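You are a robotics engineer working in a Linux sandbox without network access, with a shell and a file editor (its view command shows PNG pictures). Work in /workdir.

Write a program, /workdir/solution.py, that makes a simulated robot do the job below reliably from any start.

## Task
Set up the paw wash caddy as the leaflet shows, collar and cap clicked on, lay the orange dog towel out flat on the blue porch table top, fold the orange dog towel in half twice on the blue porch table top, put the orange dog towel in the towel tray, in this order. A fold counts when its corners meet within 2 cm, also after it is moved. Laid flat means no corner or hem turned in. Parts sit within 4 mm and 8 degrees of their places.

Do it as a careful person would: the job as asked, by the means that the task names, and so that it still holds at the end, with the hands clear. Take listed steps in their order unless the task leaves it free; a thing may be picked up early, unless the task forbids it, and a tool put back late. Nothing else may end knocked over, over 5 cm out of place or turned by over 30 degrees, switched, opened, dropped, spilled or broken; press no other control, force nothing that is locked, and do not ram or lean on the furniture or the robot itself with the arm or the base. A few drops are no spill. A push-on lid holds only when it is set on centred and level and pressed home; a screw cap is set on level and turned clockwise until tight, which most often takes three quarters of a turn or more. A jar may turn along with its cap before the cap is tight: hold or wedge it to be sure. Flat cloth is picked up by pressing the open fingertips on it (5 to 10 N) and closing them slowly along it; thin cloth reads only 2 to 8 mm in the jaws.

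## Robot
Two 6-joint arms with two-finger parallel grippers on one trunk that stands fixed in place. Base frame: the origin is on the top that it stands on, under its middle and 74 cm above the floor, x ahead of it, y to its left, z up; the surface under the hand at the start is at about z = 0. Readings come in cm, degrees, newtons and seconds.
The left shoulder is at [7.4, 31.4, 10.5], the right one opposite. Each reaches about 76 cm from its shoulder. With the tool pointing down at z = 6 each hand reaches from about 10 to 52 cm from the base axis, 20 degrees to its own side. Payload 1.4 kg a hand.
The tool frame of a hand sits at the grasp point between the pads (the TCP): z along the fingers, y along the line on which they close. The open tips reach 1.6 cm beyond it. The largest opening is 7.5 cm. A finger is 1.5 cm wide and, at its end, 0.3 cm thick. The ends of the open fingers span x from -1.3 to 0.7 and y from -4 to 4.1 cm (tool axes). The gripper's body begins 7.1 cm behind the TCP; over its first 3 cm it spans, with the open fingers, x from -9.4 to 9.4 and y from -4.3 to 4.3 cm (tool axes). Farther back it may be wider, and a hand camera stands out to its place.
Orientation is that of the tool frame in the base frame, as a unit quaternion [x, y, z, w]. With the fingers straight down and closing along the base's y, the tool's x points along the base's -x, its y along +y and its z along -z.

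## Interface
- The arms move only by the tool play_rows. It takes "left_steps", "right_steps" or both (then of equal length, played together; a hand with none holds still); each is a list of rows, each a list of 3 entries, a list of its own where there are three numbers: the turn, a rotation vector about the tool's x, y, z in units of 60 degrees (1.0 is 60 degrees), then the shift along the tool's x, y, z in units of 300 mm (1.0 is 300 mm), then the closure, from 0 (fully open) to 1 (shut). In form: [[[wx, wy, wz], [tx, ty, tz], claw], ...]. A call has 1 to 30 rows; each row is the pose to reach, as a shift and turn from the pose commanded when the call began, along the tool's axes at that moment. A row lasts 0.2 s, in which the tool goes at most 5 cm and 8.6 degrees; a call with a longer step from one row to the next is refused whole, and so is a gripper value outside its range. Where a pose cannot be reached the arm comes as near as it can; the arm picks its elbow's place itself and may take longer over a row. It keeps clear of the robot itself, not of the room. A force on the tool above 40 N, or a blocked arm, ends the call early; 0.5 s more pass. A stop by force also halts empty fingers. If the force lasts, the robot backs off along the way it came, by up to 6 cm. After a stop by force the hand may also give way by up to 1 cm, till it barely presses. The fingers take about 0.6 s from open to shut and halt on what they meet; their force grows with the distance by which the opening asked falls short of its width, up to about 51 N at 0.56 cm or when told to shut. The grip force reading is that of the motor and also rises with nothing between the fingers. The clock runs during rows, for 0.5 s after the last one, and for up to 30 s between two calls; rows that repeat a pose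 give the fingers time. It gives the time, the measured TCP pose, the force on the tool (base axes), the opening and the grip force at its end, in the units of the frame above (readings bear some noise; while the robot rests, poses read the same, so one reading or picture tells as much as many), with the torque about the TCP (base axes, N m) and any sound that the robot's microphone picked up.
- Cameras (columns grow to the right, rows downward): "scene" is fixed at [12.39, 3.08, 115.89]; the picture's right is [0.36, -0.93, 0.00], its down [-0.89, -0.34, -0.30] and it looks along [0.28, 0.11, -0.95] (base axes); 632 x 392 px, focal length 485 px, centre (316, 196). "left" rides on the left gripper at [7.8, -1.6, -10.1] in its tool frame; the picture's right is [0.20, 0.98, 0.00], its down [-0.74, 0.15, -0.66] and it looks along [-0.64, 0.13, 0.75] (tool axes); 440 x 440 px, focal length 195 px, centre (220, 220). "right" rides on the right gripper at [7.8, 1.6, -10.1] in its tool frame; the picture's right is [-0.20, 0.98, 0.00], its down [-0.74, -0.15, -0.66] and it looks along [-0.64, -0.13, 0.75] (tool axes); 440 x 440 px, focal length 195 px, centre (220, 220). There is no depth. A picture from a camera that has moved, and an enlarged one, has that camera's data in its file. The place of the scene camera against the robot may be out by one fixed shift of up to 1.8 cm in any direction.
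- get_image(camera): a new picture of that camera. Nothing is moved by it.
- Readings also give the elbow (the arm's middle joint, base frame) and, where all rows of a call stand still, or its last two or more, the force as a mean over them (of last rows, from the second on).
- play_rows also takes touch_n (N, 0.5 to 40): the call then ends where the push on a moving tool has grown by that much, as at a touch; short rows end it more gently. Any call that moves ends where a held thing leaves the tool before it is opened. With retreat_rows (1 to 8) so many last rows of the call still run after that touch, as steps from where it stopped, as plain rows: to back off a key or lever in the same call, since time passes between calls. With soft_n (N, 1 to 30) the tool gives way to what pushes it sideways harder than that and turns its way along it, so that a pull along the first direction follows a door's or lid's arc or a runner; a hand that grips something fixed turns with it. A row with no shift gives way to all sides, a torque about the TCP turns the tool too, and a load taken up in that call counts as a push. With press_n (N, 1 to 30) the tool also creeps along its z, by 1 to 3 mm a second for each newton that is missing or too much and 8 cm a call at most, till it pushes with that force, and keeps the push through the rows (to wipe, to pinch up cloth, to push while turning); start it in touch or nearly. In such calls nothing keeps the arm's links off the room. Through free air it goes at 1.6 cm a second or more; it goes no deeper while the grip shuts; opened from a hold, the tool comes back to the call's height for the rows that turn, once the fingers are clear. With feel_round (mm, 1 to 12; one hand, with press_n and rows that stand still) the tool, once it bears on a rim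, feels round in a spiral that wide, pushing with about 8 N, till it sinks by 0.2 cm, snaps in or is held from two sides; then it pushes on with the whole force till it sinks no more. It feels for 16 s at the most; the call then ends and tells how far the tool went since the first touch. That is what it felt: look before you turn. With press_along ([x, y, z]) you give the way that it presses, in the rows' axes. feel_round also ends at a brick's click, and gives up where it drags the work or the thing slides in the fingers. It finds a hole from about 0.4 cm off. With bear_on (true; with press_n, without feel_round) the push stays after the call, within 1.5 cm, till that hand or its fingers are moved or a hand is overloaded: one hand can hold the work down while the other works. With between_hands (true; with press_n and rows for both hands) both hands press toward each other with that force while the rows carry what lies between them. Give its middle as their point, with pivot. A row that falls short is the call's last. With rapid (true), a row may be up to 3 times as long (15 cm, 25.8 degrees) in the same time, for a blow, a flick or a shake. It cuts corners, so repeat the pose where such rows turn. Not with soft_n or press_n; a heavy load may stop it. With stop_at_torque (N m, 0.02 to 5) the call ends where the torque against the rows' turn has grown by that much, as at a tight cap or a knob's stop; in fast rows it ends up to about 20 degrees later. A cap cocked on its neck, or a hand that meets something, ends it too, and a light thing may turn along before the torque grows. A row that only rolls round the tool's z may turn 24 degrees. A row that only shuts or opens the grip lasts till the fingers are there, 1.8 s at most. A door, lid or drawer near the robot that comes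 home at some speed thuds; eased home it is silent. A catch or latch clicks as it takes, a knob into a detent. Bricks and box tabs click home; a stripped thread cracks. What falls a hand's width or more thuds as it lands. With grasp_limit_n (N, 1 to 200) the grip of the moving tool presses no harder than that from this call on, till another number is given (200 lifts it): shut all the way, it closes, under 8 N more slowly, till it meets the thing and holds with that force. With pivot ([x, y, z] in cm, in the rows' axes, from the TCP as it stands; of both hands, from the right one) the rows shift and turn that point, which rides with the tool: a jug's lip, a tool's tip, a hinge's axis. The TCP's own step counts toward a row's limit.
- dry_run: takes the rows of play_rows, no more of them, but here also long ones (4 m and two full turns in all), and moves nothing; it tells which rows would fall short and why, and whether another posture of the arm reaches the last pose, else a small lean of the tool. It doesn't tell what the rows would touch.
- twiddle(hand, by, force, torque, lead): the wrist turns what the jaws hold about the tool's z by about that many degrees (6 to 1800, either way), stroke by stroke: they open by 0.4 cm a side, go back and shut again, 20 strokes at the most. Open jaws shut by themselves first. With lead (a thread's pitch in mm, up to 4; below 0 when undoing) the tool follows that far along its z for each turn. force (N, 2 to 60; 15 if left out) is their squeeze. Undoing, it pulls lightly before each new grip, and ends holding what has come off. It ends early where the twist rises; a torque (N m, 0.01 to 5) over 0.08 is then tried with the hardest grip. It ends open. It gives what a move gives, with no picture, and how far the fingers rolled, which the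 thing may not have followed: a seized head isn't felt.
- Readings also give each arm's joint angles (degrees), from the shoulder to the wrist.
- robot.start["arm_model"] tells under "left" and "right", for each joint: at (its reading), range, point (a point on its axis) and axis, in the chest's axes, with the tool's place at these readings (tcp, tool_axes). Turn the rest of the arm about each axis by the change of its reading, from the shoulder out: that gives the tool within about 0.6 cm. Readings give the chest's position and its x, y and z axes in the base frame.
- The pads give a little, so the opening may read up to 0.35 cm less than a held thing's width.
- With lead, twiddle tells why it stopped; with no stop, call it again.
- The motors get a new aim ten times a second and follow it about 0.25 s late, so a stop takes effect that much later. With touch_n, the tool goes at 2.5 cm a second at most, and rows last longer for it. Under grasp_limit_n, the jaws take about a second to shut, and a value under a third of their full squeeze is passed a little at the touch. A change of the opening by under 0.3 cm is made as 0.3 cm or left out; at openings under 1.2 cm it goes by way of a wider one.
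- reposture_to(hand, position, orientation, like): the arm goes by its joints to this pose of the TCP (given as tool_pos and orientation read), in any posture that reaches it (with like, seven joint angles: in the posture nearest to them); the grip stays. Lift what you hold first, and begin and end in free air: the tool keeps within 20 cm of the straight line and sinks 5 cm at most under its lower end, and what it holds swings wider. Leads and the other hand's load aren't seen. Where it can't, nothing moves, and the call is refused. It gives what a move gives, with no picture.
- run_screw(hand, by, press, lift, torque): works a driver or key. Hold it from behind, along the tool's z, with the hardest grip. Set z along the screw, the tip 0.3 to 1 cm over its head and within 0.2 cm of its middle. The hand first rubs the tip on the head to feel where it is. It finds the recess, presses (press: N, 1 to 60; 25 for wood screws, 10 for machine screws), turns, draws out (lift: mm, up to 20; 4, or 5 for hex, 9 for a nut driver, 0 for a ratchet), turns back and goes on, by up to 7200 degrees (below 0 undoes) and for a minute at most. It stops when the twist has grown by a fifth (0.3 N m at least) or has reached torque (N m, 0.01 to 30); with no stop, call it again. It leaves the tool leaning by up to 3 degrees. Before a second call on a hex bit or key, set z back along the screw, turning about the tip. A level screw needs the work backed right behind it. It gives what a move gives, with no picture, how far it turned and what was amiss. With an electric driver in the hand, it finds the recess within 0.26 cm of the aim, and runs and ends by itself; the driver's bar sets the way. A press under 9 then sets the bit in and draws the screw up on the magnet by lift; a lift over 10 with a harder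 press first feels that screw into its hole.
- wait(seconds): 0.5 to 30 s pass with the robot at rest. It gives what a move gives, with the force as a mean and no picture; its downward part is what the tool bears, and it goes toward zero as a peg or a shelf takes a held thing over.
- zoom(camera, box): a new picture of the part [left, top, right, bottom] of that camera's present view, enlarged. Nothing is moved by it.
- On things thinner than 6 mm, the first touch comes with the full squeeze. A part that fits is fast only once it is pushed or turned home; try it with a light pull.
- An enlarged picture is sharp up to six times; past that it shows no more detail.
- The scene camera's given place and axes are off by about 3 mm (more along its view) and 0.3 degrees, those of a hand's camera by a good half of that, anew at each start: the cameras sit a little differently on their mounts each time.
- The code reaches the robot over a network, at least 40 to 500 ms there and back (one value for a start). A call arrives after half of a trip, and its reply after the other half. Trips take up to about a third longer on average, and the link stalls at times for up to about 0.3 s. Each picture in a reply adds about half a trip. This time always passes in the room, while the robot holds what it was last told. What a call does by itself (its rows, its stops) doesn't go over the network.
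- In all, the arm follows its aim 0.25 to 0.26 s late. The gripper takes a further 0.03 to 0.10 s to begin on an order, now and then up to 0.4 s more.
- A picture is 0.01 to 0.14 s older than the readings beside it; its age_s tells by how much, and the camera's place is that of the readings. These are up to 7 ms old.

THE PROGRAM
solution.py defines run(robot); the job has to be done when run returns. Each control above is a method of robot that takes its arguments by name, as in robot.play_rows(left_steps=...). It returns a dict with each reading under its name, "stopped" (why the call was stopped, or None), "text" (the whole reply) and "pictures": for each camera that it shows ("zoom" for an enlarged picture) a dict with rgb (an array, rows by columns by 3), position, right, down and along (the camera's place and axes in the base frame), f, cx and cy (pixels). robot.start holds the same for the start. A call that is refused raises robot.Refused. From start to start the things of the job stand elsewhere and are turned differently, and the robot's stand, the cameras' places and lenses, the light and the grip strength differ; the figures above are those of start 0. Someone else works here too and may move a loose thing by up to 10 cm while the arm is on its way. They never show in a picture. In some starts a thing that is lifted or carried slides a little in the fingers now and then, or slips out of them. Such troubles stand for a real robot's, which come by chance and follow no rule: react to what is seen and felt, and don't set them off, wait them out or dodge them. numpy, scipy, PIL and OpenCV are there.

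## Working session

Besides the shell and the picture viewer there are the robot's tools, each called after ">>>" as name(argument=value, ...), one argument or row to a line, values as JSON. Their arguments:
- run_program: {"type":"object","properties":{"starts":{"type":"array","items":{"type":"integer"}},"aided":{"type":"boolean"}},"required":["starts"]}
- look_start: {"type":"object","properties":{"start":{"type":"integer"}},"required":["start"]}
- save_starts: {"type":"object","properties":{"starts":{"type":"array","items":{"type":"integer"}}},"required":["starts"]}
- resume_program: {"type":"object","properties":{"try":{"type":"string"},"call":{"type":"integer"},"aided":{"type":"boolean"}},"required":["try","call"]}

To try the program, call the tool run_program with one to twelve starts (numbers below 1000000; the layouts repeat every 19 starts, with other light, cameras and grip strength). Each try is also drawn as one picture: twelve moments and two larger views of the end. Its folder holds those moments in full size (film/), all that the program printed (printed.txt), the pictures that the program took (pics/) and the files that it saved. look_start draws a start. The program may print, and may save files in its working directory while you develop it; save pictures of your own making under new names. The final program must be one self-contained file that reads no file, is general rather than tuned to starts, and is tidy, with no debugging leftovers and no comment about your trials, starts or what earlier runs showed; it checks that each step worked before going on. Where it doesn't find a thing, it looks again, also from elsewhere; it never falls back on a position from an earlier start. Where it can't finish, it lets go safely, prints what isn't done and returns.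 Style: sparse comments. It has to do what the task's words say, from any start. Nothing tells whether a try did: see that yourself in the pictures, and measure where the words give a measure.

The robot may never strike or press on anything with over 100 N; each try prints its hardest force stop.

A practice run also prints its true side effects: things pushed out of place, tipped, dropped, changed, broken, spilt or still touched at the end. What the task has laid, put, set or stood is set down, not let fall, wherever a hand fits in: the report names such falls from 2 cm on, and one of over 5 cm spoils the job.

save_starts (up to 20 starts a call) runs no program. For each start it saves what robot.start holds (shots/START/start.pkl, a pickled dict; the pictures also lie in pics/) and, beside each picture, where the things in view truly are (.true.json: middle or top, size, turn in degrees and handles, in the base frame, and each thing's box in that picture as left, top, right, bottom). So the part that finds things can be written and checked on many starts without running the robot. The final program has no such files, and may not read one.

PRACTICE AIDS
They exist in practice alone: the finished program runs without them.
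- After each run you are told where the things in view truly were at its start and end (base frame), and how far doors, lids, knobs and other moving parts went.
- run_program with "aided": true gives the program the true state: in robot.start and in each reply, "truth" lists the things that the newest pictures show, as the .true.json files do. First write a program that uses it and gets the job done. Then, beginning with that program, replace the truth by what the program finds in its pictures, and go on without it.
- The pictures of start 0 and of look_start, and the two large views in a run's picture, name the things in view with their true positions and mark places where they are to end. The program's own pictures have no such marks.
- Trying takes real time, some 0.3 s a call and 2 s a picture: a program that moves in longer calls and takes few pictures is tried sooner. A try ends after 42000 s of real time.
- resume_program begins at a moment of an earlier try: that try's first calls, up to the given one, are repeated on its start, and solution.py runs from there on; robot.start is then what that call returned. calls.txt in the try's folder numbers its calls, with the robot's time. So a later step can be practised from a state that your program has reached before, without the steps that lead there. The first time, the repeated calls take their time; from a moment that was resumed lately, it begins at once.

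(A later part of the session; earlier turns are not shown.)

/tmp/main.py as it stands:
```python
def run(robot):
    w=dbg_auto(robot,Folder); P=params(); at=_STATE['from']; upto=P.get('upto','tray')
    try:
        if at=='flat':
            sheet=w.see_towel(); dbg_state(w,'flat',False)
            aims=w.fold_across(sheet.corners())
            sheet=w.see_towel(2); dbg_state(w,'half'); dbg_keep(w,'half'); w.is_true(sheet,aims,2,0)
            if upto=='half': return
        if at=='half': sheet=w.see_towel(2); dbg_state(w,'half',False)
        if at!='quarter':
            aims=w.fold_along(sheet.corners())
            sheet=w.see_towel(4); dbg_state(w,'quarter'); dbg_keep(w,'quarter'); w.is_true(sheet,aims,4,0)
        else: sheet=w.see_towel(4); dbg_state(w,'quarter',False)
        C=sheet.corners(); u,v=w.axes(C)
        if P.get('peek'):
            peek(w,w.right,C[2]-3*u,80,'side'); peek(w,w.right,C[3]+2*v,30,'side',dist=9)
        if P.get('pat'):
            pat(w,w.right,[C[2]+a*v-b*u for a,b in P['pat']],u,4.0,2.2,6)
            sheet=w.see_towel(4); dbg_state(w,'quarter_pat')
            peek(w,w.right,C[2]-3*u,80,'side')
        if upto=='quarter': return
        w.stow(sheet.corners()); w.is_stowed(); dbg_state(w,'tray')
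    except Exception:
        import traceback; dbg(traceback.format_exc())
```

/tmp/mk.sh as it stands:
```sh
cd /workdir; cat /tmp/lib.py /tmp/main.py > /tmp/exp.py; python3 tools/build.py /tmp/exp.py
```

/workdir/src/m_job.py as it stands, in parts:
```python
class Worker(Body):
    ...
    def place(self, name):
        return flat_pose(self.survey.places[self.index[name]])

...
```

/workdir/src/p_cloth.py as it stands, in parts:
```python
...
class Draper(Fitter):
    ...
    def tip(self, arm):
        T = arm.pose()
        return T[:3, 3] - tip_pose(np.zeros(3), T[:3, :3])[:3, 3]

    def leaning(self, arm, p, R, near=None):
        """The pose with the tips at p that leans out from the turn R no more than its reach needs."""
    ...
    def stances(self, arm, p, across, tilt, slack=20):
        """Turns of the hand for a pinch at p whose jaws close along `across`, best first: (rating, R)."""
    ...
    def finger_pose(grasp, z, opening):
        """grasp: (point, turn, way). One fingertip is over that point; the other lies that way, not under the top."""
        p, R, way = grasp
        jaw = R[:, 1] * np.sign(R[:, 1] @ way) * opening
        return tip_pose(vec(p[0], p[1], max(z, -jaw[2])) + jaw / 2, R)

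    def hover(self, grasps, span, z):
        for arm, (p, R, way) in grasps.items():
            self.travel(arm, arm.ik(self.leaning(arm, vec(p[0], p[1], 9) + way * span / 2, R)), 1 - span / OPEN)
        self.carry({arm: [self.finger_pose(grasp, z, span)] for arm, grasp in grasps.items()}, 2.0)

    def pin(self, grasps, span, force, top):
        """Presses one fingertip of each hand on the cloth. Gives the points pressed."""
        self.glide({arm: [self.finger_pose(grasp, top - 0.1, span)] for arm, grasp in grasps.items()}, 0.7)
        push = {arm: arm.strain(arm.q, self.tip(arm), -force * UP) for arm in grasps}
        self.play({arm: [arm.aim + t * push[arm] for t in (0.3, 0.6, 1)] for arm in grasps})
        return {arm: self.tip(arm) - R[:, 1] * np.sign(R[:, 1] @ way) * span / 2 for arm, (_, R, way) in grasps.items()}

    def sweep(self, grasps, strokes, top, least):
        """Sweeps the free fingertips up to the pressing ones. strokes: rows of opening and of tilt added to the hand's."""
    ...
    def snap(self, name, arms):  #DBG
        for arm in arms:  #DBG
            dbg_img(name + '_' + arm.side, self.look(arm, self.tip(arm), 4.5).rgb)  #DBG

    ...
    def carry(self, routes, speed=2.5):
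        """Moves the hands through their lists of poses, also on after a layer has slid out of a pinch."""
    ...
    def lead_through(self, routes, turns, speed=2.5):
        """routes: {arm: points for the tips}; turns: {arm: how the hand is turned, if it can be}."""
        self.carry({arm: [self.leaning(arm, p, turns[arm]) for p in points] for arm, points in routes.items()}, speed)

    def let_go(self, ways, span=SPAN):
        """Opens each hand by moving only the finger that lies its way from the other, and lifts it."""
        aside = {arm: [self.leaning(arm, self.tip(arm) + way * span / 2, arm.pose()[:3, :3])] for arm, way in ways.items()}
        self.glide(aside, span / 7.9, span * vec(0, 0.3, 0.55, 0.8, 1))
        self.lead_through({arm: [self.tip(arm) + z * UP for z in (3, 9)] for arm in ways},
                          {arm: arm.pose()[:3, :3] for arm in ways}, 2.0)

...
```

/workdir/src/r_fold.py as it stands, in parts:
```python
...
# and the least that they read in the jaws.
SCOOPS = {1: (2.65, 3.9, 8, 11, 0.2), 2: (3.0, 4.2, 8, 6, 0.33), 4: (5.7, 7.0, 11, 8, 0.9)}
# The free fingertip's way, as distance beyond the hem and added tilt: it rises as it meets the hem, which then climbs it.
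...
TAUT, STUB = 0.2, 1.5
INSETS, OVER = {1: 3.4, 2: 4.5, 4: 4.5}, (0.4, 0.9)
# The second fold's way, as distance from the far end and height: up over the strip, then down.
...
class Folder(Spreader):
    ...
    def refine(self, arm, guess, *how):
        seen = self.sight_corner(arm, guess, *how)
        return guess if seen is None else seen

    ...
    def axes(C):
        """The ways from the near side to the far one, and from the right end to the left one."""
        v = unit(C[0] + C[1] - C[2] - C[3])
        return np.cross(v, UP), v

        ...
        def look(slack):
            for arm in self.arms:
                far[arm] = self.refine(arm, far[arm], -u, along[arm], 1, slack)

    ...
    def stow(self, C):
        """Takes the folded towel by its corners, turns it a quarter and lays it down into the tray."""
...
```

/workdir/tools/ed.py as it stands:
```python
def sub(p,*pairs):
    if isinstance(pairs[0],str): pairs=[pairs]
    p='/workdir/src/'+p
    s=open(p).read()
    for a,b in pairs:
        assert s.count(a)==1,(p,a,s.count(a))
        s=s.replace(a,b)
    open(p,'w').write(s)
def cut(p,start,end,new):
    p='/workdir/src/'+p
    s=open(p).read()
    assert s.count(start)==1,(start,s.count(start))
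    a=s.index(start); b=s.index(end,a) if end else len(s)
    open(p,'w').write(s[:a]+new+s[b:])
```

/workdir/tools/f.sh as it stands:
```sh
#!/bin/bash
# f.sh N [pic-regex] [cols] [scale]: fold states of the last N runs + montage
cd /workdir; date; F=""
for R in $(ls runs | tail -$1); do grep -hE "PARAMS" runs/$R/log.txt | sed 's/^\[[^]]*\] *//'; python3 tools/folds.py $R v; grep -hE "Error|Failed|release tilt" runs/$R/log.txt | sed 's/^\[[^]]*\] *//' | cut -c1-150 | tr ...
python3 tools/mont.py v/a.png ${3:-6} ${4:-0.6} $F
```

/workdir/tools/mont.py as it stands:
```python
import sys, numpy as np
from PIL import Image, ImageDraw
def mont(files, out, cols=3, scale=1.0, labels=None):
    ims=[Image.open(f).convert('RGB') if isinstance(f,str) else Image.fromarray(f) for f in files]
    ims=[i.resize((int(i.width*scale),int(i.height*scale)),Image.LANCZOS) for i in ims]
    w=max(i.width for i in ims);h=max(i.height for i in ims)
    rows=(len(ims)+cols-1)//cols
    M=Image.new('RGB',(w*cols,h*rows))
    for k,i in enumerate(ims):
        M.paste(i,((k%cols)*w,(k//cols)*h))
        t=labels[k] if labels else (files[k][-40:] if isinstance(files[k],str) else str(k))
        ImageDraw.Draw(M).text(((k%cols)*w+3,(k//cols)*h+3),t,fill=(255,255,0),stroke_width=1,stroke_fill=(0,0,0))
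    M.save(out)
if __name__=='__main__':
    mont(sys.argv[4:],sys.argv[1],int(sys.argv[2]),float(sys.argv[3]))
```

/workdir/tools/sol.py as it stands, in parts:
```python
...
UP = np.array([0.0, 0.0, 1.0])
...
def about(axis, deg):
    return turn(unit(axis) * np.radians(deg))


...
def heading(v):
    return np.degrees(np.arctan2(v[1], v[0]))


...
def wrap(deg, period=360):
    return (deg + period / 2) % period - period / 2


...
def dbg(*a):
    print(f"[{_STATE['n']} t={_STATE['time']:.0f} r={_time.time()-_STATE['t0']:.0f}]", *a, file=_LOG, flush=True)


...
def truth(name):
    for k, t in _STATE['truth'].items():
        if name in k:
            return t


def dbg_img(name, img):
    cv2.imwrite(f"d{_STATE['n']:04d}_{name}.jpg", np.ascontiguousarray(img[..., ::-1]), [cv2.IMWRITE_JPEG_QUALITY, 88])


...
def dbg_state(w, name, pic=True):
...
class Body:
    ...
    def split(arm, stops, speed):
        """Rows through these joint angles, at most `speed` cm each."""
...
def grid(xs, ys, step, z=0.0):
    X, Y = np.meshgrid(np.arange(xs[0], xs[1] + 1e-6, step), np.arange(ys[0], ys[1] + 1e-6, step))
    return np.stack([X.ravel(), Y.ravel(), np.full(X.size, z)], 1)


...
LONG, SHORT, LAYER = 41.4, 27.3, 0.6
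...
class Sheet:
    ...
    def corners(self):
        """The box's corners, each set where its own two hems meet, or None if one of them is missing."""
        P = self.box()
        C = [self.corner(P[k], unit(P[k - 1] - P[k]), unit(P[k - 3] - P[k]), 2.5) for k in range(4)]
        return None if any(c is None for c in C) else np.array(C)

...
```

View /workdir/v/a.png

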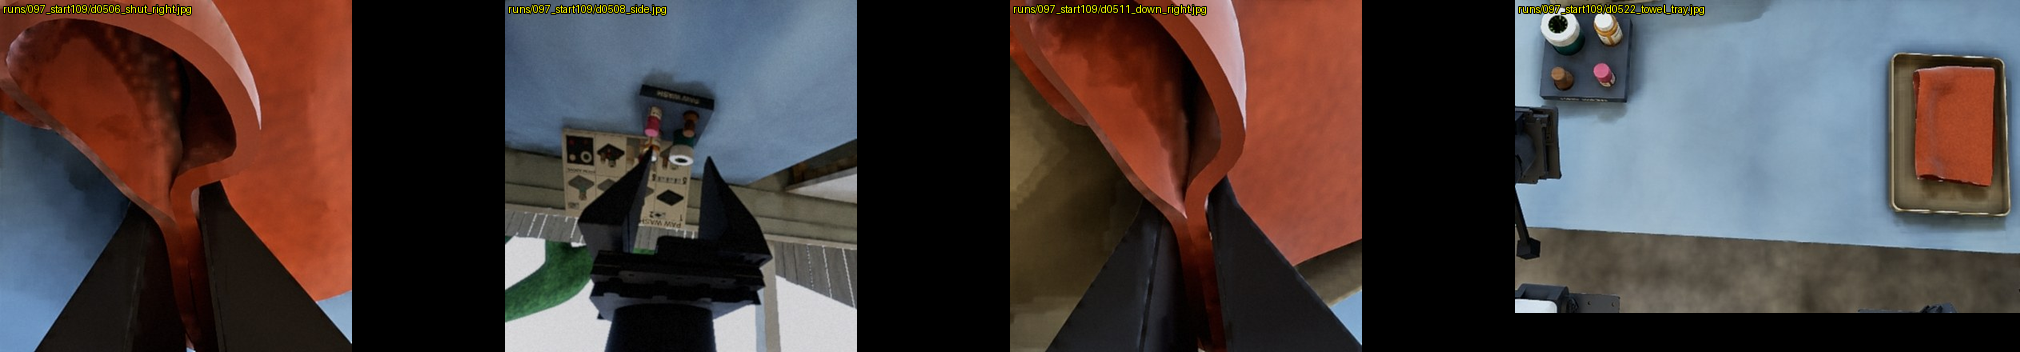

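```bash
cd /workdir && python3 - <<'E'
import sys; sys.path.insert(0,'tools')
from ed import *
sub('r_fold.py',("4: 4.5}, (0.4, 0.9)","4: 4.5}, (-0.1, 0.5)"),("4: (5.7, 7.0, 11, 8, 0.9)","4: (5.7, 7.0, 11, 8, 0.8)"))
E
sh /tmp/mk.sh
S="scoop2=(3.0,4.2,8,10,0.33),stroke2=[(0.75,1),(0.3,1),(-0.05,-5),(-0.4,-12),(-0.75,-17),(-1.1,-19),(-1.5,-17),(-9,-12),(-9,-6)]"
printf "$S\nx=1\n$S\n" > /tmp/queue.txt
```

```text
2754 lines
```

>>> resume_program(
  try="062_start109",
  call=431,
  aided=true,
)

```text
start 109: the program ran to its end; ended at 832 s after 90 calls; force stops 0; side effects: none; picture: runs/098_start109/film.png
truly, at the start (base frame, cm): paw washer middle [35.6, 12.6, 4.1], turned 131.0 degrees; paw soap middle [24.9, 20.2, 5.0], turned 24.0 degrees; paw balm stick middle [31.7, 34.7, 3.8], turned 56.0 degrees; mud brush middle [27.9, 42.5, 3.5], turned 9.0 degrees; bristle liner middle [31.2, 25.2, 4.5], turned -180.0 degrees; splash collar middle [38.6, 48.0, 1.4], turned 14.0 degrees; balm cap middle [36.8, 21.0, 1.1], turned -3.0 degrees; orange dog towel middle [40.8, -1.5, 2.4], its own corners [[45.6, -3.1, 0.3], [50.4, 7.3, 0.3], [44.4, 0.3, 6.7], [34.9, -17.8, 2.0]], 24% lying open; blue porch table top top [57.5, 0.0, 0.0], turned -180.0 degrees; tray top [40.0, -35.0, 0.4], turned -90.0 degrees; towel tray middle [40.0, -35.0, 1.5], turned -90.0 degrees; paw wash caddy middle [50.0, 29.5, 1.5], turned -90.0 degrees
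truly, at the end (base frame, cm): paw washer middle [53.4, 32.8, 4.6], turned 156.0 degrees; paw soap middle [54.5, 25.2, 5.5], turned 16.0 degrees; paw balm stick middle [46.2, 25.1, 4.3], turned 41.0 degrees; mud brush middle [45.6, 32.6, 4.0], turned -27.0 degrees; bristle liner middle [53.4, 32.8, 5.4], turned 176.0 degrees; splash collar middle [53.4, 32.8, 8.9], turned 29.0 degrees; balm cap middle [46.2, 25.1, 7.5], turned 7.0 degrees; orange dog towel middle [40.9, -35.6, 1.8], its own corners [[30.2, -41.4, 1.5], [31.2, -41.6, 2.8], [31.5, -39.6, 0.7], [29.7, -40.1, 0.7]], 26% lying open; blue porch table top top [57.5, 0.0, 0.0], turned -180.0 degrees; tray top [40.0, -35.0, 0.4], turned -90.0 degrees; paw wash caddy middle [50.3, 29.5, 1.5], turned -89.0 degrees; towel tray middle [40.0, -35.0, 1.5], turned -90.0 degrees
```

>>> resume_program(
  try="062_start109",
  call=431,
  aided=true,
)

```text
start 109: the program ran to its end; ended at 830 s after 89 calls; force stops 0; side effects: none; picture: runs/099_start109/film.png
truly, at the start (base frame, cm): paw washer middle [35.6, 12.6, 4.1], turned 131.0 degrees; paw soap middle [24.9, 20.2, 5.0], turned 24.0 degrees; paw balm stick middle [31.7, 34.7, 3.8], turned 56.0 degrees; mud brush middle [27.9, 42.5, 3.5], turned 9.0 degrees; bristle liner middle [31.2, 25.2, 4.5], turned -180.0 degrees; splash collar middle [38.6, 48.0, 1.4], turned 14.0 degrees; balm cap middle [36.8, 21.0, 1.1], turned -3.0 degrees; orange dog towel middle [40.8, -1.5, 2.4], its own corners [[45.6, -3.1, 0.3], [50.4, 7.3, 0.3], [44.4, 0.3, 6.7], [34.9, -17.8, 2.0]], 24% lying open; blue porch table top top [57.5, 0.0, 0.0], turned -180.0 degrees; tray top [40.0, -35.0, 0.4], turned -90.0 degrees; towel tray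 middle [40.0, -35.0, 1.5], turned -90.0 degrees; paw wash caddy middle [50.0, 29.5, 1.5], turned -90.0 degrees
truly, at the end (base frame, cm): paw washer middle [53.4, 32.8, 4.6], turned 156.0 degrees; paw soap middle [54.5, 25.2, 5.5], turned 16.0 degrees; paw balm stick middle [46.2, 25.1, 4.3], turned 41.0 degrees; mud brush middle [45.6, 32.6, 4.0], turned -27.0 degrees; bristle liner middle [53.4, 32.8, 5.4], turned 176.0 degrees; splash collar middle [53.4, 32.8, 8.9], turned 29.0 degrees; balm cap middle [46.2, 25.1, 7.5], turned 7.0 degrees; orange dog towel middle [41.2, -36.1, 1.8], its own corners [[31.6, -42.6, 1.4], [31.6, -42.4, 2.0], [31.8, -41.1, 0.7], [30.3, -40.3, 0.7]], 27% lying open; blue porch table top top [57.5, 0.0, 0.0], turned -180.0 degrees; tray top [40.0, -35.0, 0.4], turned -90.0 degrees; paw wash caddy middle [50.3, 29.5, 1.5], turned -89.0 degrees; towel tray middle [40.0, -35.0, 1.5], turned -90.0 degrees
```

>>> resume_program(
  try="062_start109",
  call=431,
  aided=true,
)

```text
start 109: the program ran to its end; ended at 826 s after 89 calls; force stops 0; side effects: none; picture: runs/100_start109/film.png
truly, at the start (base frame, cm): paw washer middle [35.6, 12.6, 4.1], turned 131.0 degrees; paw soap middle [24.9, 20.2, 5.0], turned 24.0 degrees; paw balm stick middle [31.7, 34.7, 3.8], turned 56.0 degrees; mud brush middle [27.9, 42.5, 3.5], turned 9.0 degrees; bristle liner middle [31.2, 25.2, 4.5], turned -180.0 degrees; splash collar middle [38.6, 48.0, 1.4], turned 14.0 degrees; balm cap middle [36.8, 21.0, 1.1], turned -3.0 degrees; orange dog towel middle [40.8, -1.5, 2.4], its own corners [[45.6, -3.1, 0.3], [50.4, 7.3, 0.3], [44.4, 0.3, 6.7], [34.9, -17.8, 2.0]], 24% lying open; blue porch table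 top top [57.5, 0.0, 0.0], turned -180.0 degrees; tray top [40.0, -35.0, 0.4], turned -90.0 degrees; towel tray middle [40.0, -35.0, 1.5], turned -90.0 degrees; paw wash caddy middle [50.0, 29.5, 1.5], turned -90.0 degrees
truly, at the end (base frame, cm): paw washer middle [53.4, 32.8, 4.6], turned 156.0 degrees; paw soap middle [54.5, 25.2, 5.5], turned 16.0 degrees; paw balm stick middle [46.2, 25.1, 4.3], turned 41.0 degrees; mud brush middle [45.6, 32.6, 4.0], turned -27.0 degrees; bristle liner middle [53.4, 32.8, 5.4], turned 176.0 degrees; splash collar middle [53.4, 32.8, 8.9], turned 29.0 degrees; balm cap middle [46.2, 25.1, 7.5], turned 7.0 degrees; orange dog towel middle [40.9, -35.2, 1.9], its own corners [[31.1, -41.9, 1.9], [31.9, -42.1, 3.2], [33.3, -38.7, 0.7], [31.2, -40.6, 1.3]], 27% lying open; blue porch table top top [57.5, 0.0, 0.0], turned -180.0 degrees; tray top [40.0, -35.0, 0.4], turned -90.0 degrees; paw wash caddy middle [50.3, 29.5, 1.5], turned -89.0 degrees; towel tray middle [40.0, -35.0, 1.5], turned -90.0 degrees
```

```bash
cd /workdir && tools/f.sh 3 "(shut_left|towel_[hqt])" 5 0.6
```

```text
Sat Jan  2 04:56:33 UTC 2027
PARAMS {'scoop2': (3.0, 4.2, 8, 10, 0.33), 'stroke2': [(0.75, 1), (0.3, 1), (-0.05, -5), (-0.4, -12), (-0.75, -17), (-1.1, -19), (-1.5, -17), (-9, -12), (-9, -6)]}
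== 098_start109
         grip 0.28 0.35
  447 shut     A-B [-25.2   0.0] D-C [-25.4   1.2] z [ 2.3  0.3  0.3  1.9]
  462 down     A-B [-0.3 -1.5] D-C [-1.3  0.3] z [ 2.4  0.6  0.3  2.7]
  469 half     A-B [ 0.8 -1.0] D-C [-0.1 -0.2] z [ 1.1  0.4  0.4  1.7]
         true? 2 [ 1.26 -0.08] [ 0.73 -0.74] beyond 1.26 ledge 1.2
         grip 0.47
  478 shut     A-B [ 1.9 -0.9] D-C [-0.2 -0.2] z [ 2.4  0.9  0.4  1.7]
  480 drag     A-B [ 1.9 -1.3] D-C [-0.2 -0.1] z [ 4.5  3.0  0.4  1.7]
         a 2.70 a_eff 1.49 b 4.95 0.45
  488 down     A-B [ 2.8 -2.5] D-C [-0.1 -0.2] A-C [ 0.6  1.6] B-C [-2.2  4.1] max 4.79 z [ 3.8  3.5  0.4  1.5]
  495 quarter  A-B [ 0.8 -1.2] D-C [-0.1 -0.2] A-C [ 0.9  0.4] B-C [ 0.1  1.6] max 1.81 z [ 1.5  2.8  0.4  1.0]
         true? 4 [ 0.57 -0.04] beyond 0.57 ledge 2.85
         grip 0.88
  505 shut     A-B [ 0.7 -0.7] D-C [ 0.8  0.2] A-C [ 1.5 -0.7] B-C [ 0.8  0.0] max 1.66 z [ 5.7  5.6  1.2  1.7]
  506 hang     A-B [ 0.6 -0.7] D-C [ 0.5 -0.1] A-C [ 0.3 -1.2] B-C [-0.3 -0.5] max 1.24 z [ 27.4  27.2  22.5  23.4]
  510 down     A-B [-0.7 -0.1] D-C [-0.1 -0.7] A-C [-1.5 -1.3] B-C [-0.8 -1.2] max 1.98 z [ 6.8  6.7  2.2  2.8]
  521 tray     A-B [-0.2 -1.0] D-C [ 0.5 -1.8] A-C [ 1.8 -1.3] B-C [ 2.0 -0.3] max 2.22 z [ 1.5  2.8  0.7  0.7]
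release tilt 9.845196209185398 10.178500498497343;release tilt 23.51439627843818;release tilt 26.078190972401;
PARAMS {'x': 1}
== 099_start109
         grip 0.28 0.35
  447 shut     A-B [-25.5   1.3] D-C [-25.1   1.3] z [ 0.2  0.3  0.3  1.9]
  461 down     A-B [-1.5 -1.2] D-C [-1.4  0.4] z [ 1.2  0.6  0.3  2.5]
  468 half     A-B [ 0.4 -1.4] D-C [-0.3 -0.3] z [ 1.3  0.6  0.4  1.7]
         true? 2 [ 0.61 -0.05] [ 0.62 -0.72] beyond 0.95 ledge 1.2
         grip 0.42
  477 shut     A-B [ 0.9  0.2] D-C [-0.3 -0.3] z [ 2.2  1.8  0.4  1.7]
  479 drag     A-B [ 1.1 -0.2] D-C [-0.3 -0.3] z [ 4.0  3.9  0.4  1.7]
         a 2.75 a_eff 1.06 b 4.84 0.42
  487 down     A-B [ 1.9 -1.1] D-C [-0.3 -0.3] A-C [ 1.1  1.4] B-C [-0.8  2.5] max 2.84 z [ 3.4  4.9  0.4  1.6]
  494 quarter  A-B [ 0.7 -0.9] D-C [-0.1 -0.3] A-C [ 1.5  0.7] B-C [ 0.8  1.6] max 2.10 z [ 1.4  2.0  0.3  0.9]
         true? 4 [ 1.17 -0.2 ] beyond 1.18 ledge 2.85
         grip 0.9
  504 shut     A-B [ 1.0 -0.3] D-C [-0.1 -0.9] A-C [ 2.6 -0.4] B-C [ 1.6 -0.1] max 2.75 z [ 4.7  5.4  1.8  2.2]
  505 hang     A-B [ 1.0 -0.3] D-C [-0.2 -0.8] A-C [ 2.0 -0.4] B-C [ 1.0 -0.1] max 2.24 z [ 26.7  27.2  23.3  23.7]
  509 down     A-B [-0.2 -0.2] D-C [-0.9 -0.1] A-C [-0.9 -2.2] B-C [-0.7 -2.0] max 2.38 z [ 5.8  6.3  2.9  2.7]
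  520 tray     A-B [ 0.2  0.0] D-C [-0.8 -1.5] A-C [ 1.5 -0.2] B-C [ 1.3 -0.2] max 2.64 z [ 1.4  2.0  0.7  0.7]
release tilt 9.539688648195076 9.963667921218391;release tilt 17.64850149647794;release tilt 26.23006224089475;
PARAMS {'scoop2': (3.0, 4.2, 8, 10, 0.33), 'stroke2': [(0.75, 1), (0.3, 1), (-0.05, -5), (-0.4, -12), (-0.75, -17), (-1.1, -19), (-1.5, -17), (-9, -12), (-9, -6)]}
== 100_start109
         grip 0.28 0.38
  447 shut     A-B [-25.1   0.2] D-C [-26.5   1.0] z [ 2.3  0.3  0.3  1.8]
  461 down     A-B [-0.3 -1.3] D-C [-0.7  0.1] z [ 2.3  0.5  0.3  2.4]
  468 half     A-B [ 0.7 -0.8] D-C [ 0.2 -0.1] z [ 1.1  0.4  0.3  1.7]
         true? 2 [ 1.22 -0.31] [ 0.8  -0.24] beyond 1.26 ledge 1.35
         grip 0.45
  477 shut     A-B [ 1.2 -0.6] D-C [ 0.0 -0.2] z [ 2.9  2.1  0.3  1.7]
  479 drag     A-B [ 1.2 -0.5] D-C [ 0.0 -0.1] z [ 4.8  4.0  0.3  1.7]
         a 2.60 a_eff 1.67 b 4.90 0.45
  487 down     A-B [ 1.3 -0.7] D-C [ 0.1 -0.1] A-C [ 0.9  1.7] B-C [-0.4  2.4] max 2.55 z [ 4.4  4.5  0.3  1.7]
  494 quarter  A-B [ 0.8 -1.0] D-C [ 0.2 -0.2] A-C [ 1.7  0.5] B-C [ 0.9  1.5] max 1.84 z [ 1.3  2.0  0.3  1.0]
         grip 1.02
  504 shut     A-B [ 0.5 -0.6] D-C [ 1.5  1.2] A-C [ 2.7 -0.1] B-C [ 2.2  0.5] max 2.70 z [ 2.6  5.4  1.5  1.6]
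  505 hang     A-B [ 1.1 -0.6] D-C [ 1.5  1.2] A-C [ 2.4 -0.2] B-C [ 1.3  0.4] max 2.41 z [ 24.5  27.1  22.5  23.3]
  509 down     A-B [-0.6  0.1] D-C [ 1.0 -1.7] A-C [-0.3 -2.8] B-C [ 0.3 -2.9] max 2.92 z [ 3.1  6.4  2.0  2.3]
  520 tray     A-B [-0.2 -0.8] D-C [ 1.9 -2.1] A-C [ 3.2 -2.2] B-C [ 3.4 -1.4] max 3.88 z [ 1.9  3.2  0.7  1.3]
release tilt 9.734264317414324 9.643387810791982;release tilt 22.10084010165935;release tilt 26.290723540089033;
```

View /workdir/v/a.png

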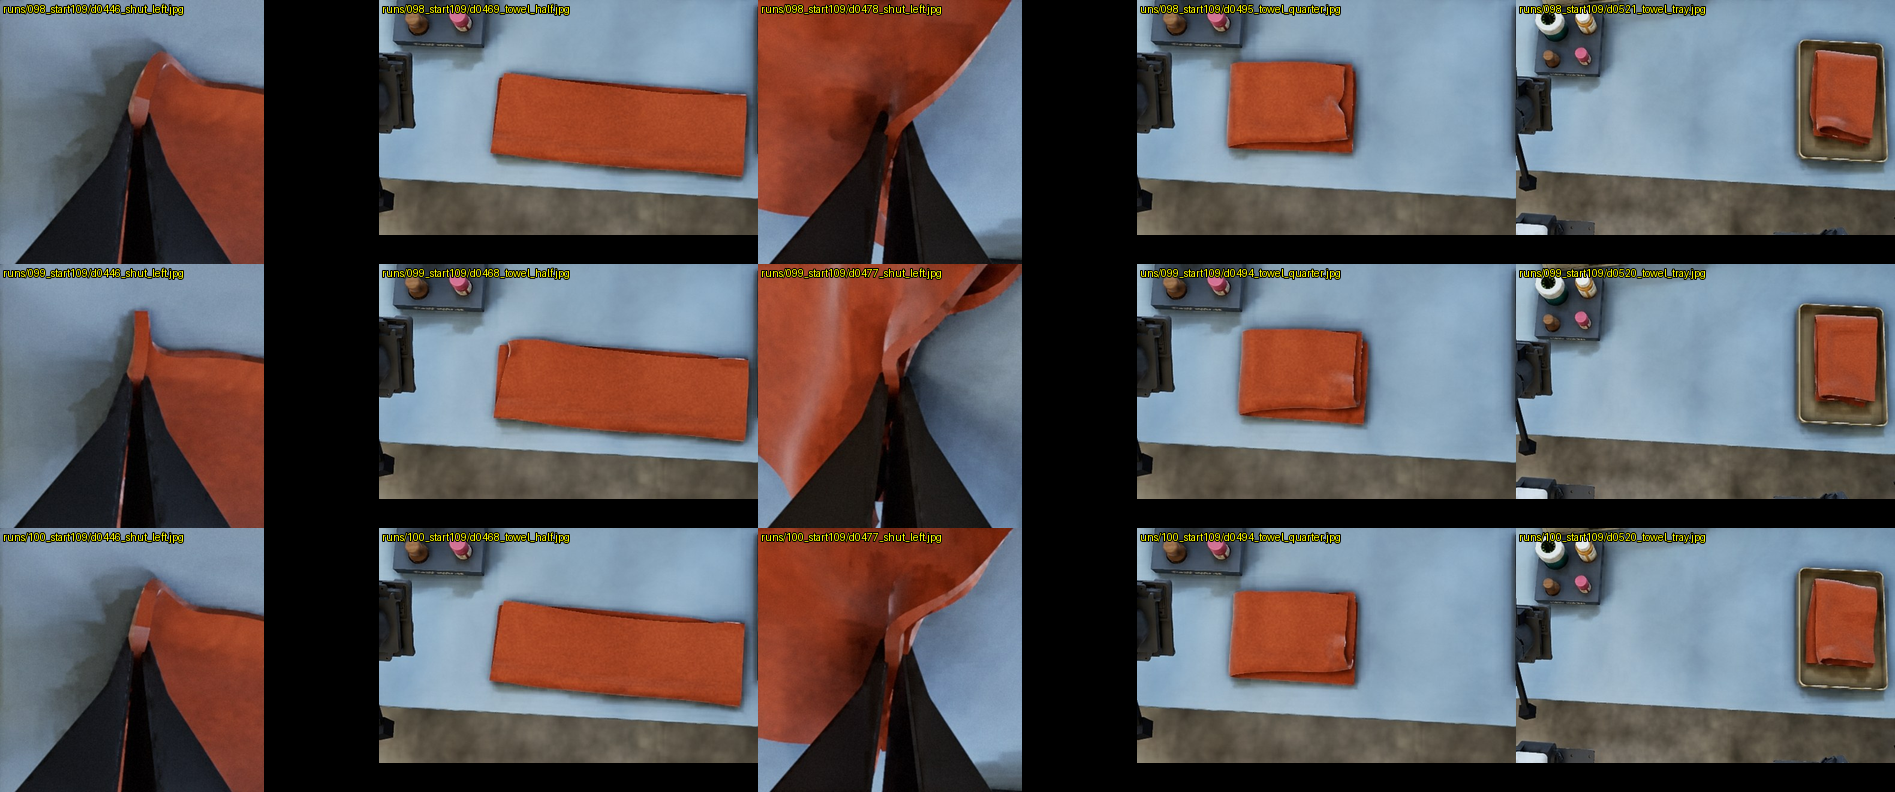

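```bash
cd /workdir && python3 - <<'E'
import sys; sys.path.insert(0,'tools')
from ed import *
sub('r_fold.py',("4: 4.5}, (-0.1, 0.5)","4: 4.5}, (1.0, 1.0)"))
s=open('/tmp/lib.py').read()
s+='''
def stow_pleat(self, C, P):
    arm = self.right
    u, v = self.axes(C)
    a3, b3, span, force, tilt, dip = P['pleat']
    c = C[2]
    R = self.stances(arm, c + a3 * v - (b3 + span / 2) * u, u, tilt)[0][1]
    self.hover({arm: (c + a3 * v - (b3 + span) * u, R, u)}, span, 7)
    c = self.refine(arm, c, v, -u, 4)
    grasps = {arm: (c + a3 * v - (b3 + span) * u, R, u)}
    self.carry({arm: [self.finger_pose(grasps[arm], 4.0, span)]}, 2.0)
    top = P.get('top', 1.2)
    pressed = self.pin(grasps, span, force, top)
    a, b = np.array([v, -u]) @ (pressed[arm] - c)
    dbg('holds', a, b, self.tip(arm)[2]); self.snap('pin', [arm])
    self.sweep(grasps, {arm: np.array([*np.linspace((span, 0), (1.5, dip), 9), (0, dip)])}, top, 0.3)
    self.snap('shut', [arm]); dbg_state(self, 'shut', False)
    p = self.tip(arm) * [1, 1, 0]
    tray = self.place('tray')
    w = tray[:3, 0] * np.sign(tray[0, 0])
    swing = wrap(heading(w) - heading(v))
    across = about(UP, swing) @ u
    goal = tray[:3, 3] * [1, 1, 0] + (a - LONG / 4) * w + (SHORT / 4 - b + 1) * across
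    high = P.get('high', 22)
    here, there = p - 4 * v + high * UP, goal + P.get('run', 9) * w + high * UP
    self.lead_through({arm: [p + 5 * UP, p + 13 * UP, here]}, {arm: R}, 1.5)
    dbg_state(self, 'hang', False); dbg('opening', arm.opening); dbg_img('side', self.look(None, grid((22, 46), (-16, 26), 6, 12.0), 0).rgb); dbg('middle', truth('dog towel'))
    self.carry({arm: [self.leaning(arm, here + t * (there - here), about(UP, t * swing) @ R) for t in (0.25, 0.5, 0.75, 1)]}, 2.0)
    self.lead_through({arm: [goal + d * w + h * UP for d, h in P.get('into', [(8, 16), (5, 10), (1.5, 5.5), (0, 2.6)])]}, {arm: about(UP, swing) @ R}, 1.2)
    dbg('opening', arm.opening); self.snap('down', [arm]); dbg_state(self, 'down', False)
    self.let_go({arm: across}, span)
'''
open('/tmp/lib.py','w').write(s)
s=open('/tmp/main.py').read()
s=s.replace("w.stow(sheet.corners());","(stow_pleat(w,sheet.corners(),P) if 'pleat' in P else w.stow(sheet.corners()));")
open('/tmp/main.py','w').write(s)
E
cat > tools/stows.py <<'E'
import sys,re,glob,ast,numpy as np
np.set_printoptions(suppress=True,precision=1,floatmode='fixed',linewidth=200,sign=' ')
runs=sorted(glob.glob('/workdir/runs/*'))
runs=runs[-int(sys.argv[1][1:]):] if sys.argv[1][0]=='-' else [r for r in runs if re.search(sys.argv[1],r)]
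for R in runs:
    order=[0,1,2,3]; Q=None; g=''
    for l in open(R+'/log.txt'):
        if 'PARAMS' in l: print(l.split('] ',1)[1].strip()[:170])
        if re.search(r'\] (grip|opening)',l): g+=' '+l.split()[-1]
        if 'Error' in l or 'Failed:' in l: print(l.strip()[:150])
        m=re.search(r'TOWEL (\w+) (\[\[.*\]\])',l)
        if not m: continue
        c=np.array(ast.literal_eval(m.group(2))); st=m.group(1)
        if st=='flat': order=[int(np.argmax((c-c.mean(0))[:,:2]@d)) for d in ([-1,1],[1,1],[1,-1],[-1,-1])]
        P=c[order][:,:2]; P=P-P.mean(0); mx=np.linalg.norm(P[:,None]-P,axis=2).max()
        if st=='quarter': Q,mq,g=P,mx,''
        if st=='tray' and Q is not None:
            P=np.c_[-P[:,1],P[:,0]]
            print(R.split('/')[-1],'%.2f -> %.2f'%(mq,mx),'du',(P-Q)[:,0],'dv',(P-Q)[:,1],'z',c[order][:,2],'grip',g)
E
python3 tools/stows.py '062|09[5-9]|100_'; sh /tmp/mk.sh; ls runs/09[89]*/ck* runs/100*/ck*
printf "pleat=(3.5,1.5,7.4,10,-1,4)\nscoop4=(4.4,5.7,14,10,0.7),stroke4=[(0.7,1),(0.2,0),(-0.2,-6),(-0.55,-13),(-0.9,-18),(-1.3,-20),(-1.8,-17),(-2.4,-11),(-3.0,-4),(-9,2),(-9,6)]\nINSETS={1:3.4,2:4.5,4:7}\n" > /tmp/queue.txt
```

```text
062_start100 2.38 -> 2.33 du [-0.4  0.3  0.5 -0.3] dv [ 0.1 -0.4  0.6 -0.4] z [ 1.3  2.5  0.9  1.1] grip  0.97 0.92 0.9
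062_start101 1.91 -> 2.48 du [-0.4  1.0 -0.7  0.2] dv [ 0.2  0.2 -0.0 -0.4] z [ 1.4  2.9  0.7  1.0] grip  0.99 0.94 0.92
062_start102 1.58 -> 5.06 du [ 0.5  1.9 -3.4  0.9] dv [ 0.3  0.3 -0.9  0.4] z [ 1.7  3.0  1.8  0.7] grip  1.2 1.14 1.0
062_start103 2.44 -> 3.12 du [-0.5  0.7  0.1 -0.3] dv [ 0.2  0.3 -0.2 -0.3] z [ 1.6  2.5  0.7  1.4] grip  1.35 1.25 1.16
<run_path>.Failed: a part was moved
<run_path>.Failed: the towel did not stay folded
<run_path>.Failed: the soap lies out of reach
062_start107 2.19 -> 2.44 du [-0.3  1.1 -1.0  0.1] dv [ 0.3  0.3 -0.2 -0.4] z [ 1.5  3.3  0.7  1.3] grip  1.01 0.94 0.92
<run_path>.Failed: the towel did not stay folded
062_start109 1.49 -> 1.88 du [ 0.0  0.7 -0.1 -0.6] dv [ 0.3 -0.5  0.7 -0.3] z [ 1.3  2.5  0.7  0.7] grip  0.9 0.88 0.85
<run_path>.Failed: the towel does not lie flat
<run_path>.Failed: the cap does not go in
PARAMS {'peek': 1}
095_start109 1.43 -> 1.84 du [-0.3  0.7 -0.1 -0.2] dv [-0.3 -0.8  1.0 -0.1] z [ 1.7  2.5  0.7  0.7] grip  0.9 0.9 0.88
PARAMS {'peek': 1, 'scoop2': (3.0, 4.2, 8, 10, 0.33), 'stroke2': [(0.75, 1), (0.3, 1), (-0.05, -5), (-0.4, -12), (-0.75, -17), (-1.1, -19), (-1.5, -17), (-9, -12), (-9, -
<run_path>.Failed: play_rows was refused: row 1 steps farther than a row can; nothing moved
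PARAMS {'scoop4': (5.7, 7.0, 11, 10, 0.8), 'stroke4': [(0.7, 1), (0.15, 0), (-0.4, -4), (-1.0, -9), (-1.7, -12), (-2.4, -12), (-3.1, -8), (-3.9, -2), (-4.7, 4), (-9, 8), 
097_start109 1.43 -> 2.19 du [-0.2  0.4  0.0 -0.3] dv [-0.4 -1.1  1.4  0.0] z [ 1.3  2.3  0.7  0.7] grip  0.9 0.82 0.82
PARAMS {'scoop2': (3.0, 4.2, 8, 10, 0.33), 'stroke2': [(0.75, 1), (0.3, 1), (-0.05, -5), (-0.4, -12), (-0.75, -17), (-1.1, -19), (-1.5, -17), (-9, -12), (-9, -6)]}
098_start109 1.81 -> 2.22 du [ 0.0  1.1 -0.8 -0.2] dv [-0.4 -0.6  1.3 -0.3] z [ 1.5  2.8  0.7  0.7] grip  0.88 0.85 0.85
PARAMS {'x': 1}
099_start109 2.10 -> 2.64 du [ 0.1  0.6  0.1 -0.6] dv [ 0.1 -0.8  1.0 -0.2] z [ 1.4  2.0  0.7  0.7] grip  0.9 0.88 0.85
PARAMS {'scoop2': (3.0, 4.2, 8, 10, 0.33), 'stroke2': [(0.75, 1), (0.3, 1), (-0.05, -5), (-0.4, -12), (-0.75, -17), (-1.1, -19), (-1.5, -17), (-9, -12), (-9, -6)]}
100_start109 1.84 -> 3.88 du [ 0.1  1.1 -1.4  0.3] dv [-0.8 -1.0  1.9 -0.0] z [ 1.9  3.2  0.7  1.3] grip  1.02 1.0 0.95
2785 lines
runs/098_start109/ck_half_469.pkl
runs/098_start109/ck_quarter_495.pkl
runs/099_start109/ck_half_468.pkl
runs/099_start109/ck_quarter_494.pkl
runs/100_start109/ck_half_468.pkl
runs/100_start109/ck_quarter_494.pkl
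```

>>> resume_program(
  try="100_start109",
  call=494,
  aided=true,
)

```text
start 109: the program ran to its end; ended at 823 s after 28 calls; force stops 0; side effects: none; picture: runs/101_start109/film.png
truly, at the start (base frame, cm): paw washer middle [35.6, 12.6, 4.1], turned 131.0 degrees; paw soap middle [24.9, 20.2, 5.0], turned 24.0 degrees; paw balm stick middle [31.7, 34.7, 3.8], turned 56.0 degrees; mud brush middle [27.9, 42.5, 3.5], turned 9.0 degrees; bristle liner middle [31.2, 25.2, 4.5], turned -180.0 degrees; splash collar middle [38.6, 48.0, 1.4], turned 14.0 degrees; balm cap middle [36.8, 21.0, 1.1], turned -3.0 degrees; orange dog towel middle [40.8, -1.5, 2.4], its own corners [[45.6, -3.1, 0.3], [50.4, 7.3, 0.3], [44.4, 0.3, 6.7], [34.9, -17.8, 2.0]], 24% lying open; blue porch table top top [57.5, 0.0, 0.0], turned -180.0 degrees; tray top [40.0, -35.0, 0.4], turned -90.0 degrees; towel tray middle [40.0, -35.0, 1.5], turned -90.0 degrees; paw wash caddy middle [50.0, 29.5, 1.5], turned -90.0 degrees
truly, at the end (base frame, cm): paw washer middle [53.4, 32.8, 4.6], turned 156.0 degrees; paw soap middle [54.5, 25.2, 5.5], turned 16.0 degrees; paw balm stick middle [46.2, 25.1, 4.3], turned 41.0 degrees; mud brush middle [45.6, 32.6, 4.0], turned -27.0 degrees; bristle liner middle [53.4, 32.8, 5.4], turned 176.0 degrees; splash collar middle [53.4, 32.8, 8.9], turned 29.0 degrees; balm cap middle [46.2, 25.1, 7.5], turned 7.0 degrees; orange dog towel middle [38.5, -33.4, 2.3], its own corners [[30.1, -40.0, 1.1], [31.0, -39.7, 2.6], [29.7, -37.7, 1.0], [29.9, -38.8, 1.2]], 22% lying open; blue porch table top top [57.5, 0.0, 0.0], turned -180.0 degrees; tray top [40.0, -35.0, 0.4], turned -90.0 degrees; paw wash caddy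 middle [50.3, 29.5, 1.5], turned -89.0 degrees; towel tray middle [40.0, -35.0, 1.5], turned -90.0 degrees
```

>>> resume_program(
  try="100_start109",
  call=494,
  aided=true,
)

```text
start 109: the program ran to its end; ended at 790 s after 10 calls; force stops 0; side effects: pw towel is still touched; picture: runs/102_start109/film.png
truly, at the start (base frame, cm): paw washer middle [35.6, 12.6, 4.1], turned 131.0 degrees; paw soap middle [24.9, 20.2, 5.0], turned 24.0 degrees; paw balm stick middle [31.7, 34.7, 3.8], turned 56.0 degrees; mud brush middle [27.9, 42.5, 3.5], turned 9.0 degrees; bristle liner middle [31.2, 25.2, 4.5], turned -180.0 degrees; splash collar middle [38.6, 48.0, 1.4], turned 14.0 degrees; balm cap middle [36.8, 21.0, 1.1], turned -3.0 degrees; orange dog towel middle [40.8, -1.5, 2.4], its own corners [[45.6, -3.1, 0.3], [50.4, 7.3, 0.3], [44.4, 0.3, 6.7], [34.9, -17.8, 2.0]], 24% lying open; blue porch table top top [57.5, 0.0, 0.0], turned -180.0 degrees; tray top [40.0, -35.0, 0.4], turned -90.0 degrees; towel tray middle [40.0, -35.0, 1.5], turned -90.0 degrees; paw wash caddy middle [50.0, 29.5, 1.5], turned -90.0 degrees
truly, at the end (base frame, cm): paw washer middle [53.4, 32.8, 4.6], turned 156.0 degrees; paw soap middle [54.5, 25.2, 5.5], turned 16.0 degrees; paw balm stick middle [46.2, 25.1, 4.3], turned 41.0 degrees; mud brush middle [45.6, 32.6, 4.0], turned -27.0 degrees; bristle liner middle [53.4, 32.8, 5.4], turned 176.0 degrees; splash collar middle [53.4, 32.8, 8.9], turned 29.0 degrees; balm cap middle [46.2, 25.1, 7.5], turned 7.0 degrees; orange dog towel middle [33.1, 12.1, 1.2], its own corners [[40.8, 2.8, 1.5], [39.9, 3.7, 2.4], [39.1, 2.2, 0.4], [39.3, 2.1, 1.3]], 28% lying open; blue porch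 table top top [57.5, 0.0, 0.0], turned -180.0 degrees; tray top [40.0, -35.0, 0.4], turned -90.0 degrees; paw wash caddy middle [50.3, 29.5, 1.5], turned -89.0 degrees; towel tray middle [40.0, -35.0, 1.5], turned -90.0 degrees; leaflet middle [72.4, 17.7, 13.3], turned -80.0 degrees
```

>>> resume_program(
  try="100_start109",
  call=494,
  aided=true,
)

```text
start 109: the program ran to its end; ended at 827 s after 29 calls; force stops 0; side effects: none; picture: runs/103_start109/film.png
truly, at the start (base frame, cm): paw washer middle [35.6, 12.6, 4.1], turned 131.0 degrees; paw soap middle [24.9, 20.2, 5.0], turned 24.0 degrees; paw balm stick middle [31.7, 34.7, 3.8], turned 56.0 degrees; mud brush middle [27.9, 42.5, 3.5], turned 9.0 degrees; bristle liner middle [31.2, 25.2, 4.5], turned -180.0 degrees; splash collar middle [38.6, 48.0, 1.4], turned 14.0 degrees; balm cap middle [36.8, 21.0, 1.1], turned -3.0 degrees; orange dog towel middle [40.8, -1.5, 2.4], its own corners [[45.6, -3.1, 0.3], [50.4, 7.3, 0.3], [44.4, 0.3, 6.7], [34.9, -17.8, 2.0]], 24% lying open; blue porch table top top [57.5, 0.0, 0.0], turned -180.0 degrees; tray top [40.0, -35.0, 0.4], turned -90.0 degrees; towel tray middle [40.0, -35.0, 1.5], turned -90.0 degrees; paw wash caddy middle [50.0, 29.5, 1.5], turned -90.0 degrees
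truly, at the end (base frame, cm): paw washer middle [53.4, 32.8, 4.6], turned 156.0 degrees; paw soap middle [54.5, 25.2, 5.5], turned 16.0 degrees; paw balm stick middle [46.2, 25.1, 4.3], turned 41.0 degrees; mud brush middle [45.6, 32.6, 4.0], turned -27.0 degrees; bristle liner middle [53.4, 32.8, 5.4], turned 176.0 degrees; splash collar middle [53.4, 32.8, 8.9], turned 29.0 degrees; balm cap middle [46.2, 25.1, 7.5], turned 7.0 degrees; orange dog towel middle [40.6, -34.5, 1.8], its own corners [[31.7, -42.5, 1.2], [32.3, -42.1, 2.3], [32.7, -41.1, 0.7], [31.6, -41.0, 1.1]], 27% lying open; blue porch table top top [57.5, 0.0, 0.0], turned -180.0 degrees; tray top [40.0, -35.0, 0.4], turned -90.0 degrees; paw wash caddy middle [50.3, 29.5, 1.5], turned -89.0 degrees; towel tray middle [40.0, -35.0, 1.5], turned -90.0 degrees
```

```bash
cd /workdir; python3 tools/stows.py -3; F=""; for R in $(ls runs | tail -3); do grep -hE "holds|TOWEL" runs/$R/log.txt; F="$F $(ls runs/$R/d*.jpg | grep -E 'shut|down|side|towel_tray')"; done; python3 tools/mont.py v/a.png 4 0.8 $F
```

```text
PARAMS {'pleat': (3.5, 1.5, 7.4, 10, -1, 4)}
101_start109 1.84 -> 2.39 du [-0.0  0.5 -0.6  0.2] dv [-0.1 -0.2 -0.0  0.4] z [ 1.1  2.6  1.0  1.2] grip  1.9 1.88 1.43
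PARAMS {'scoop4': (4.4, 5.7, 14, 10, 0.7), 'stroke4': [(0.7, 1), (0.2, 0), (-0.2, -6), (-0.55, -13), (-0.9, -18), (-1.3, -20), (-1.8, -17), (-2.4, -11), (-3.0, -4), (-9, 
<run_path>.Failed: the right hand cannot reach the towel
PARAMS {'INSETS': {1: 3.4, 2: 4.5, 4: 7}}
103_start109 1.84 -> 1.72 du [-0.2  0.2  0.1 -0.2] dv [-0.4 -0.8  1.1  0.2] z [ 1.2  2.3  0.7  1.1] grip  1.27 1.25 1.2
[497 t=779 r=188] TOWEL quarter [[40.7, 2.4, 1.3], [39.9, 3.4, 2.0], [39.0, 1.9, 0.3], [39.2, 1.7, 1.0]] top 4.3
[503 t=789 r=206] holds 3.1522418910684813 9.203954691497534 1.3048712748466593
[507 t=794 r=242] TOWEL shut [[36.3, 2.2, 1.0], [36.3, 3.6, 1.4], [35.1, 2.1, 0.2], [35.3, 1.9, 0.5]] top 4.7
[508 t=798 r=266] TOWEL hang [[35.4, -1.7, 20.0], [35.6, -0.1, 20.4], [34.2, -1.0, 18.5], [34.1, -1.4, 19.1]] top 25.0
[512 t=808 r=331] TOWEL down [[29.4, -35.7, 1.8], [31.1, -35.7, 2.3], [29.9, -34.6, 0.6], [29.5, -34.4, 1.1]] top 6.2
[522 t=823 r=355] TOWEL tray [[30.1, -40.0, 1.1], [31.0, -39.7, 2.6], [29.7, -37.7, 1.0], [29.9, -38.8, 1.2]] top 5.8
[497 t=779 r=3] TOWEL quarter [[40.7, 2.4, 1.3], [39.9, 3.4, 2.0], [39.0, 1.9, 0.3], [39.2, 1.7, 1.0]] top 4.3
[504 t=790 r=16] holds [4.2  4.47]
[497 t=779 r=3] TOWEL quarter [[40.7, 2.4, 1.3], [39.9, 3.4, 2.0], [39.0, 1.9, 0.3], [39.2, 1.7, 1.0]] top 4.3
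[504 t=789 r=17] holds [5.53 7.09]
[507 t=793 r=33] TOWEL shut [[40.6, 4.1, 3.1], [40.4, 6.3, 5.4], [38.3, 4.3, 0.3], [38.5, 4.0, 1.8]] top 5.7
[508 t=798 r=49] TOWEL hang [[40.2, -2.1, 25.2], [39.6, 0.0, 27.5], [38.7, -1.9, 22.0], [38.3, -2.4, 23.3]] top 27.5
[512 t=809 r=99] TOWEL down [[32.1, -41.7, 2.7], [33.7, -42.1, 5.5], [32.9, -39.5, 0.7], [32.4, -39.2, 1.3]] top 6.7
[523 t=827 r=122] TOWEL tray [[31.7, -42.5, 1.2], [32.3, -42.1, 2.3], [32.7, -41.1, 0.7], [31.6, -41.0, 1.1]] top 4.1
```

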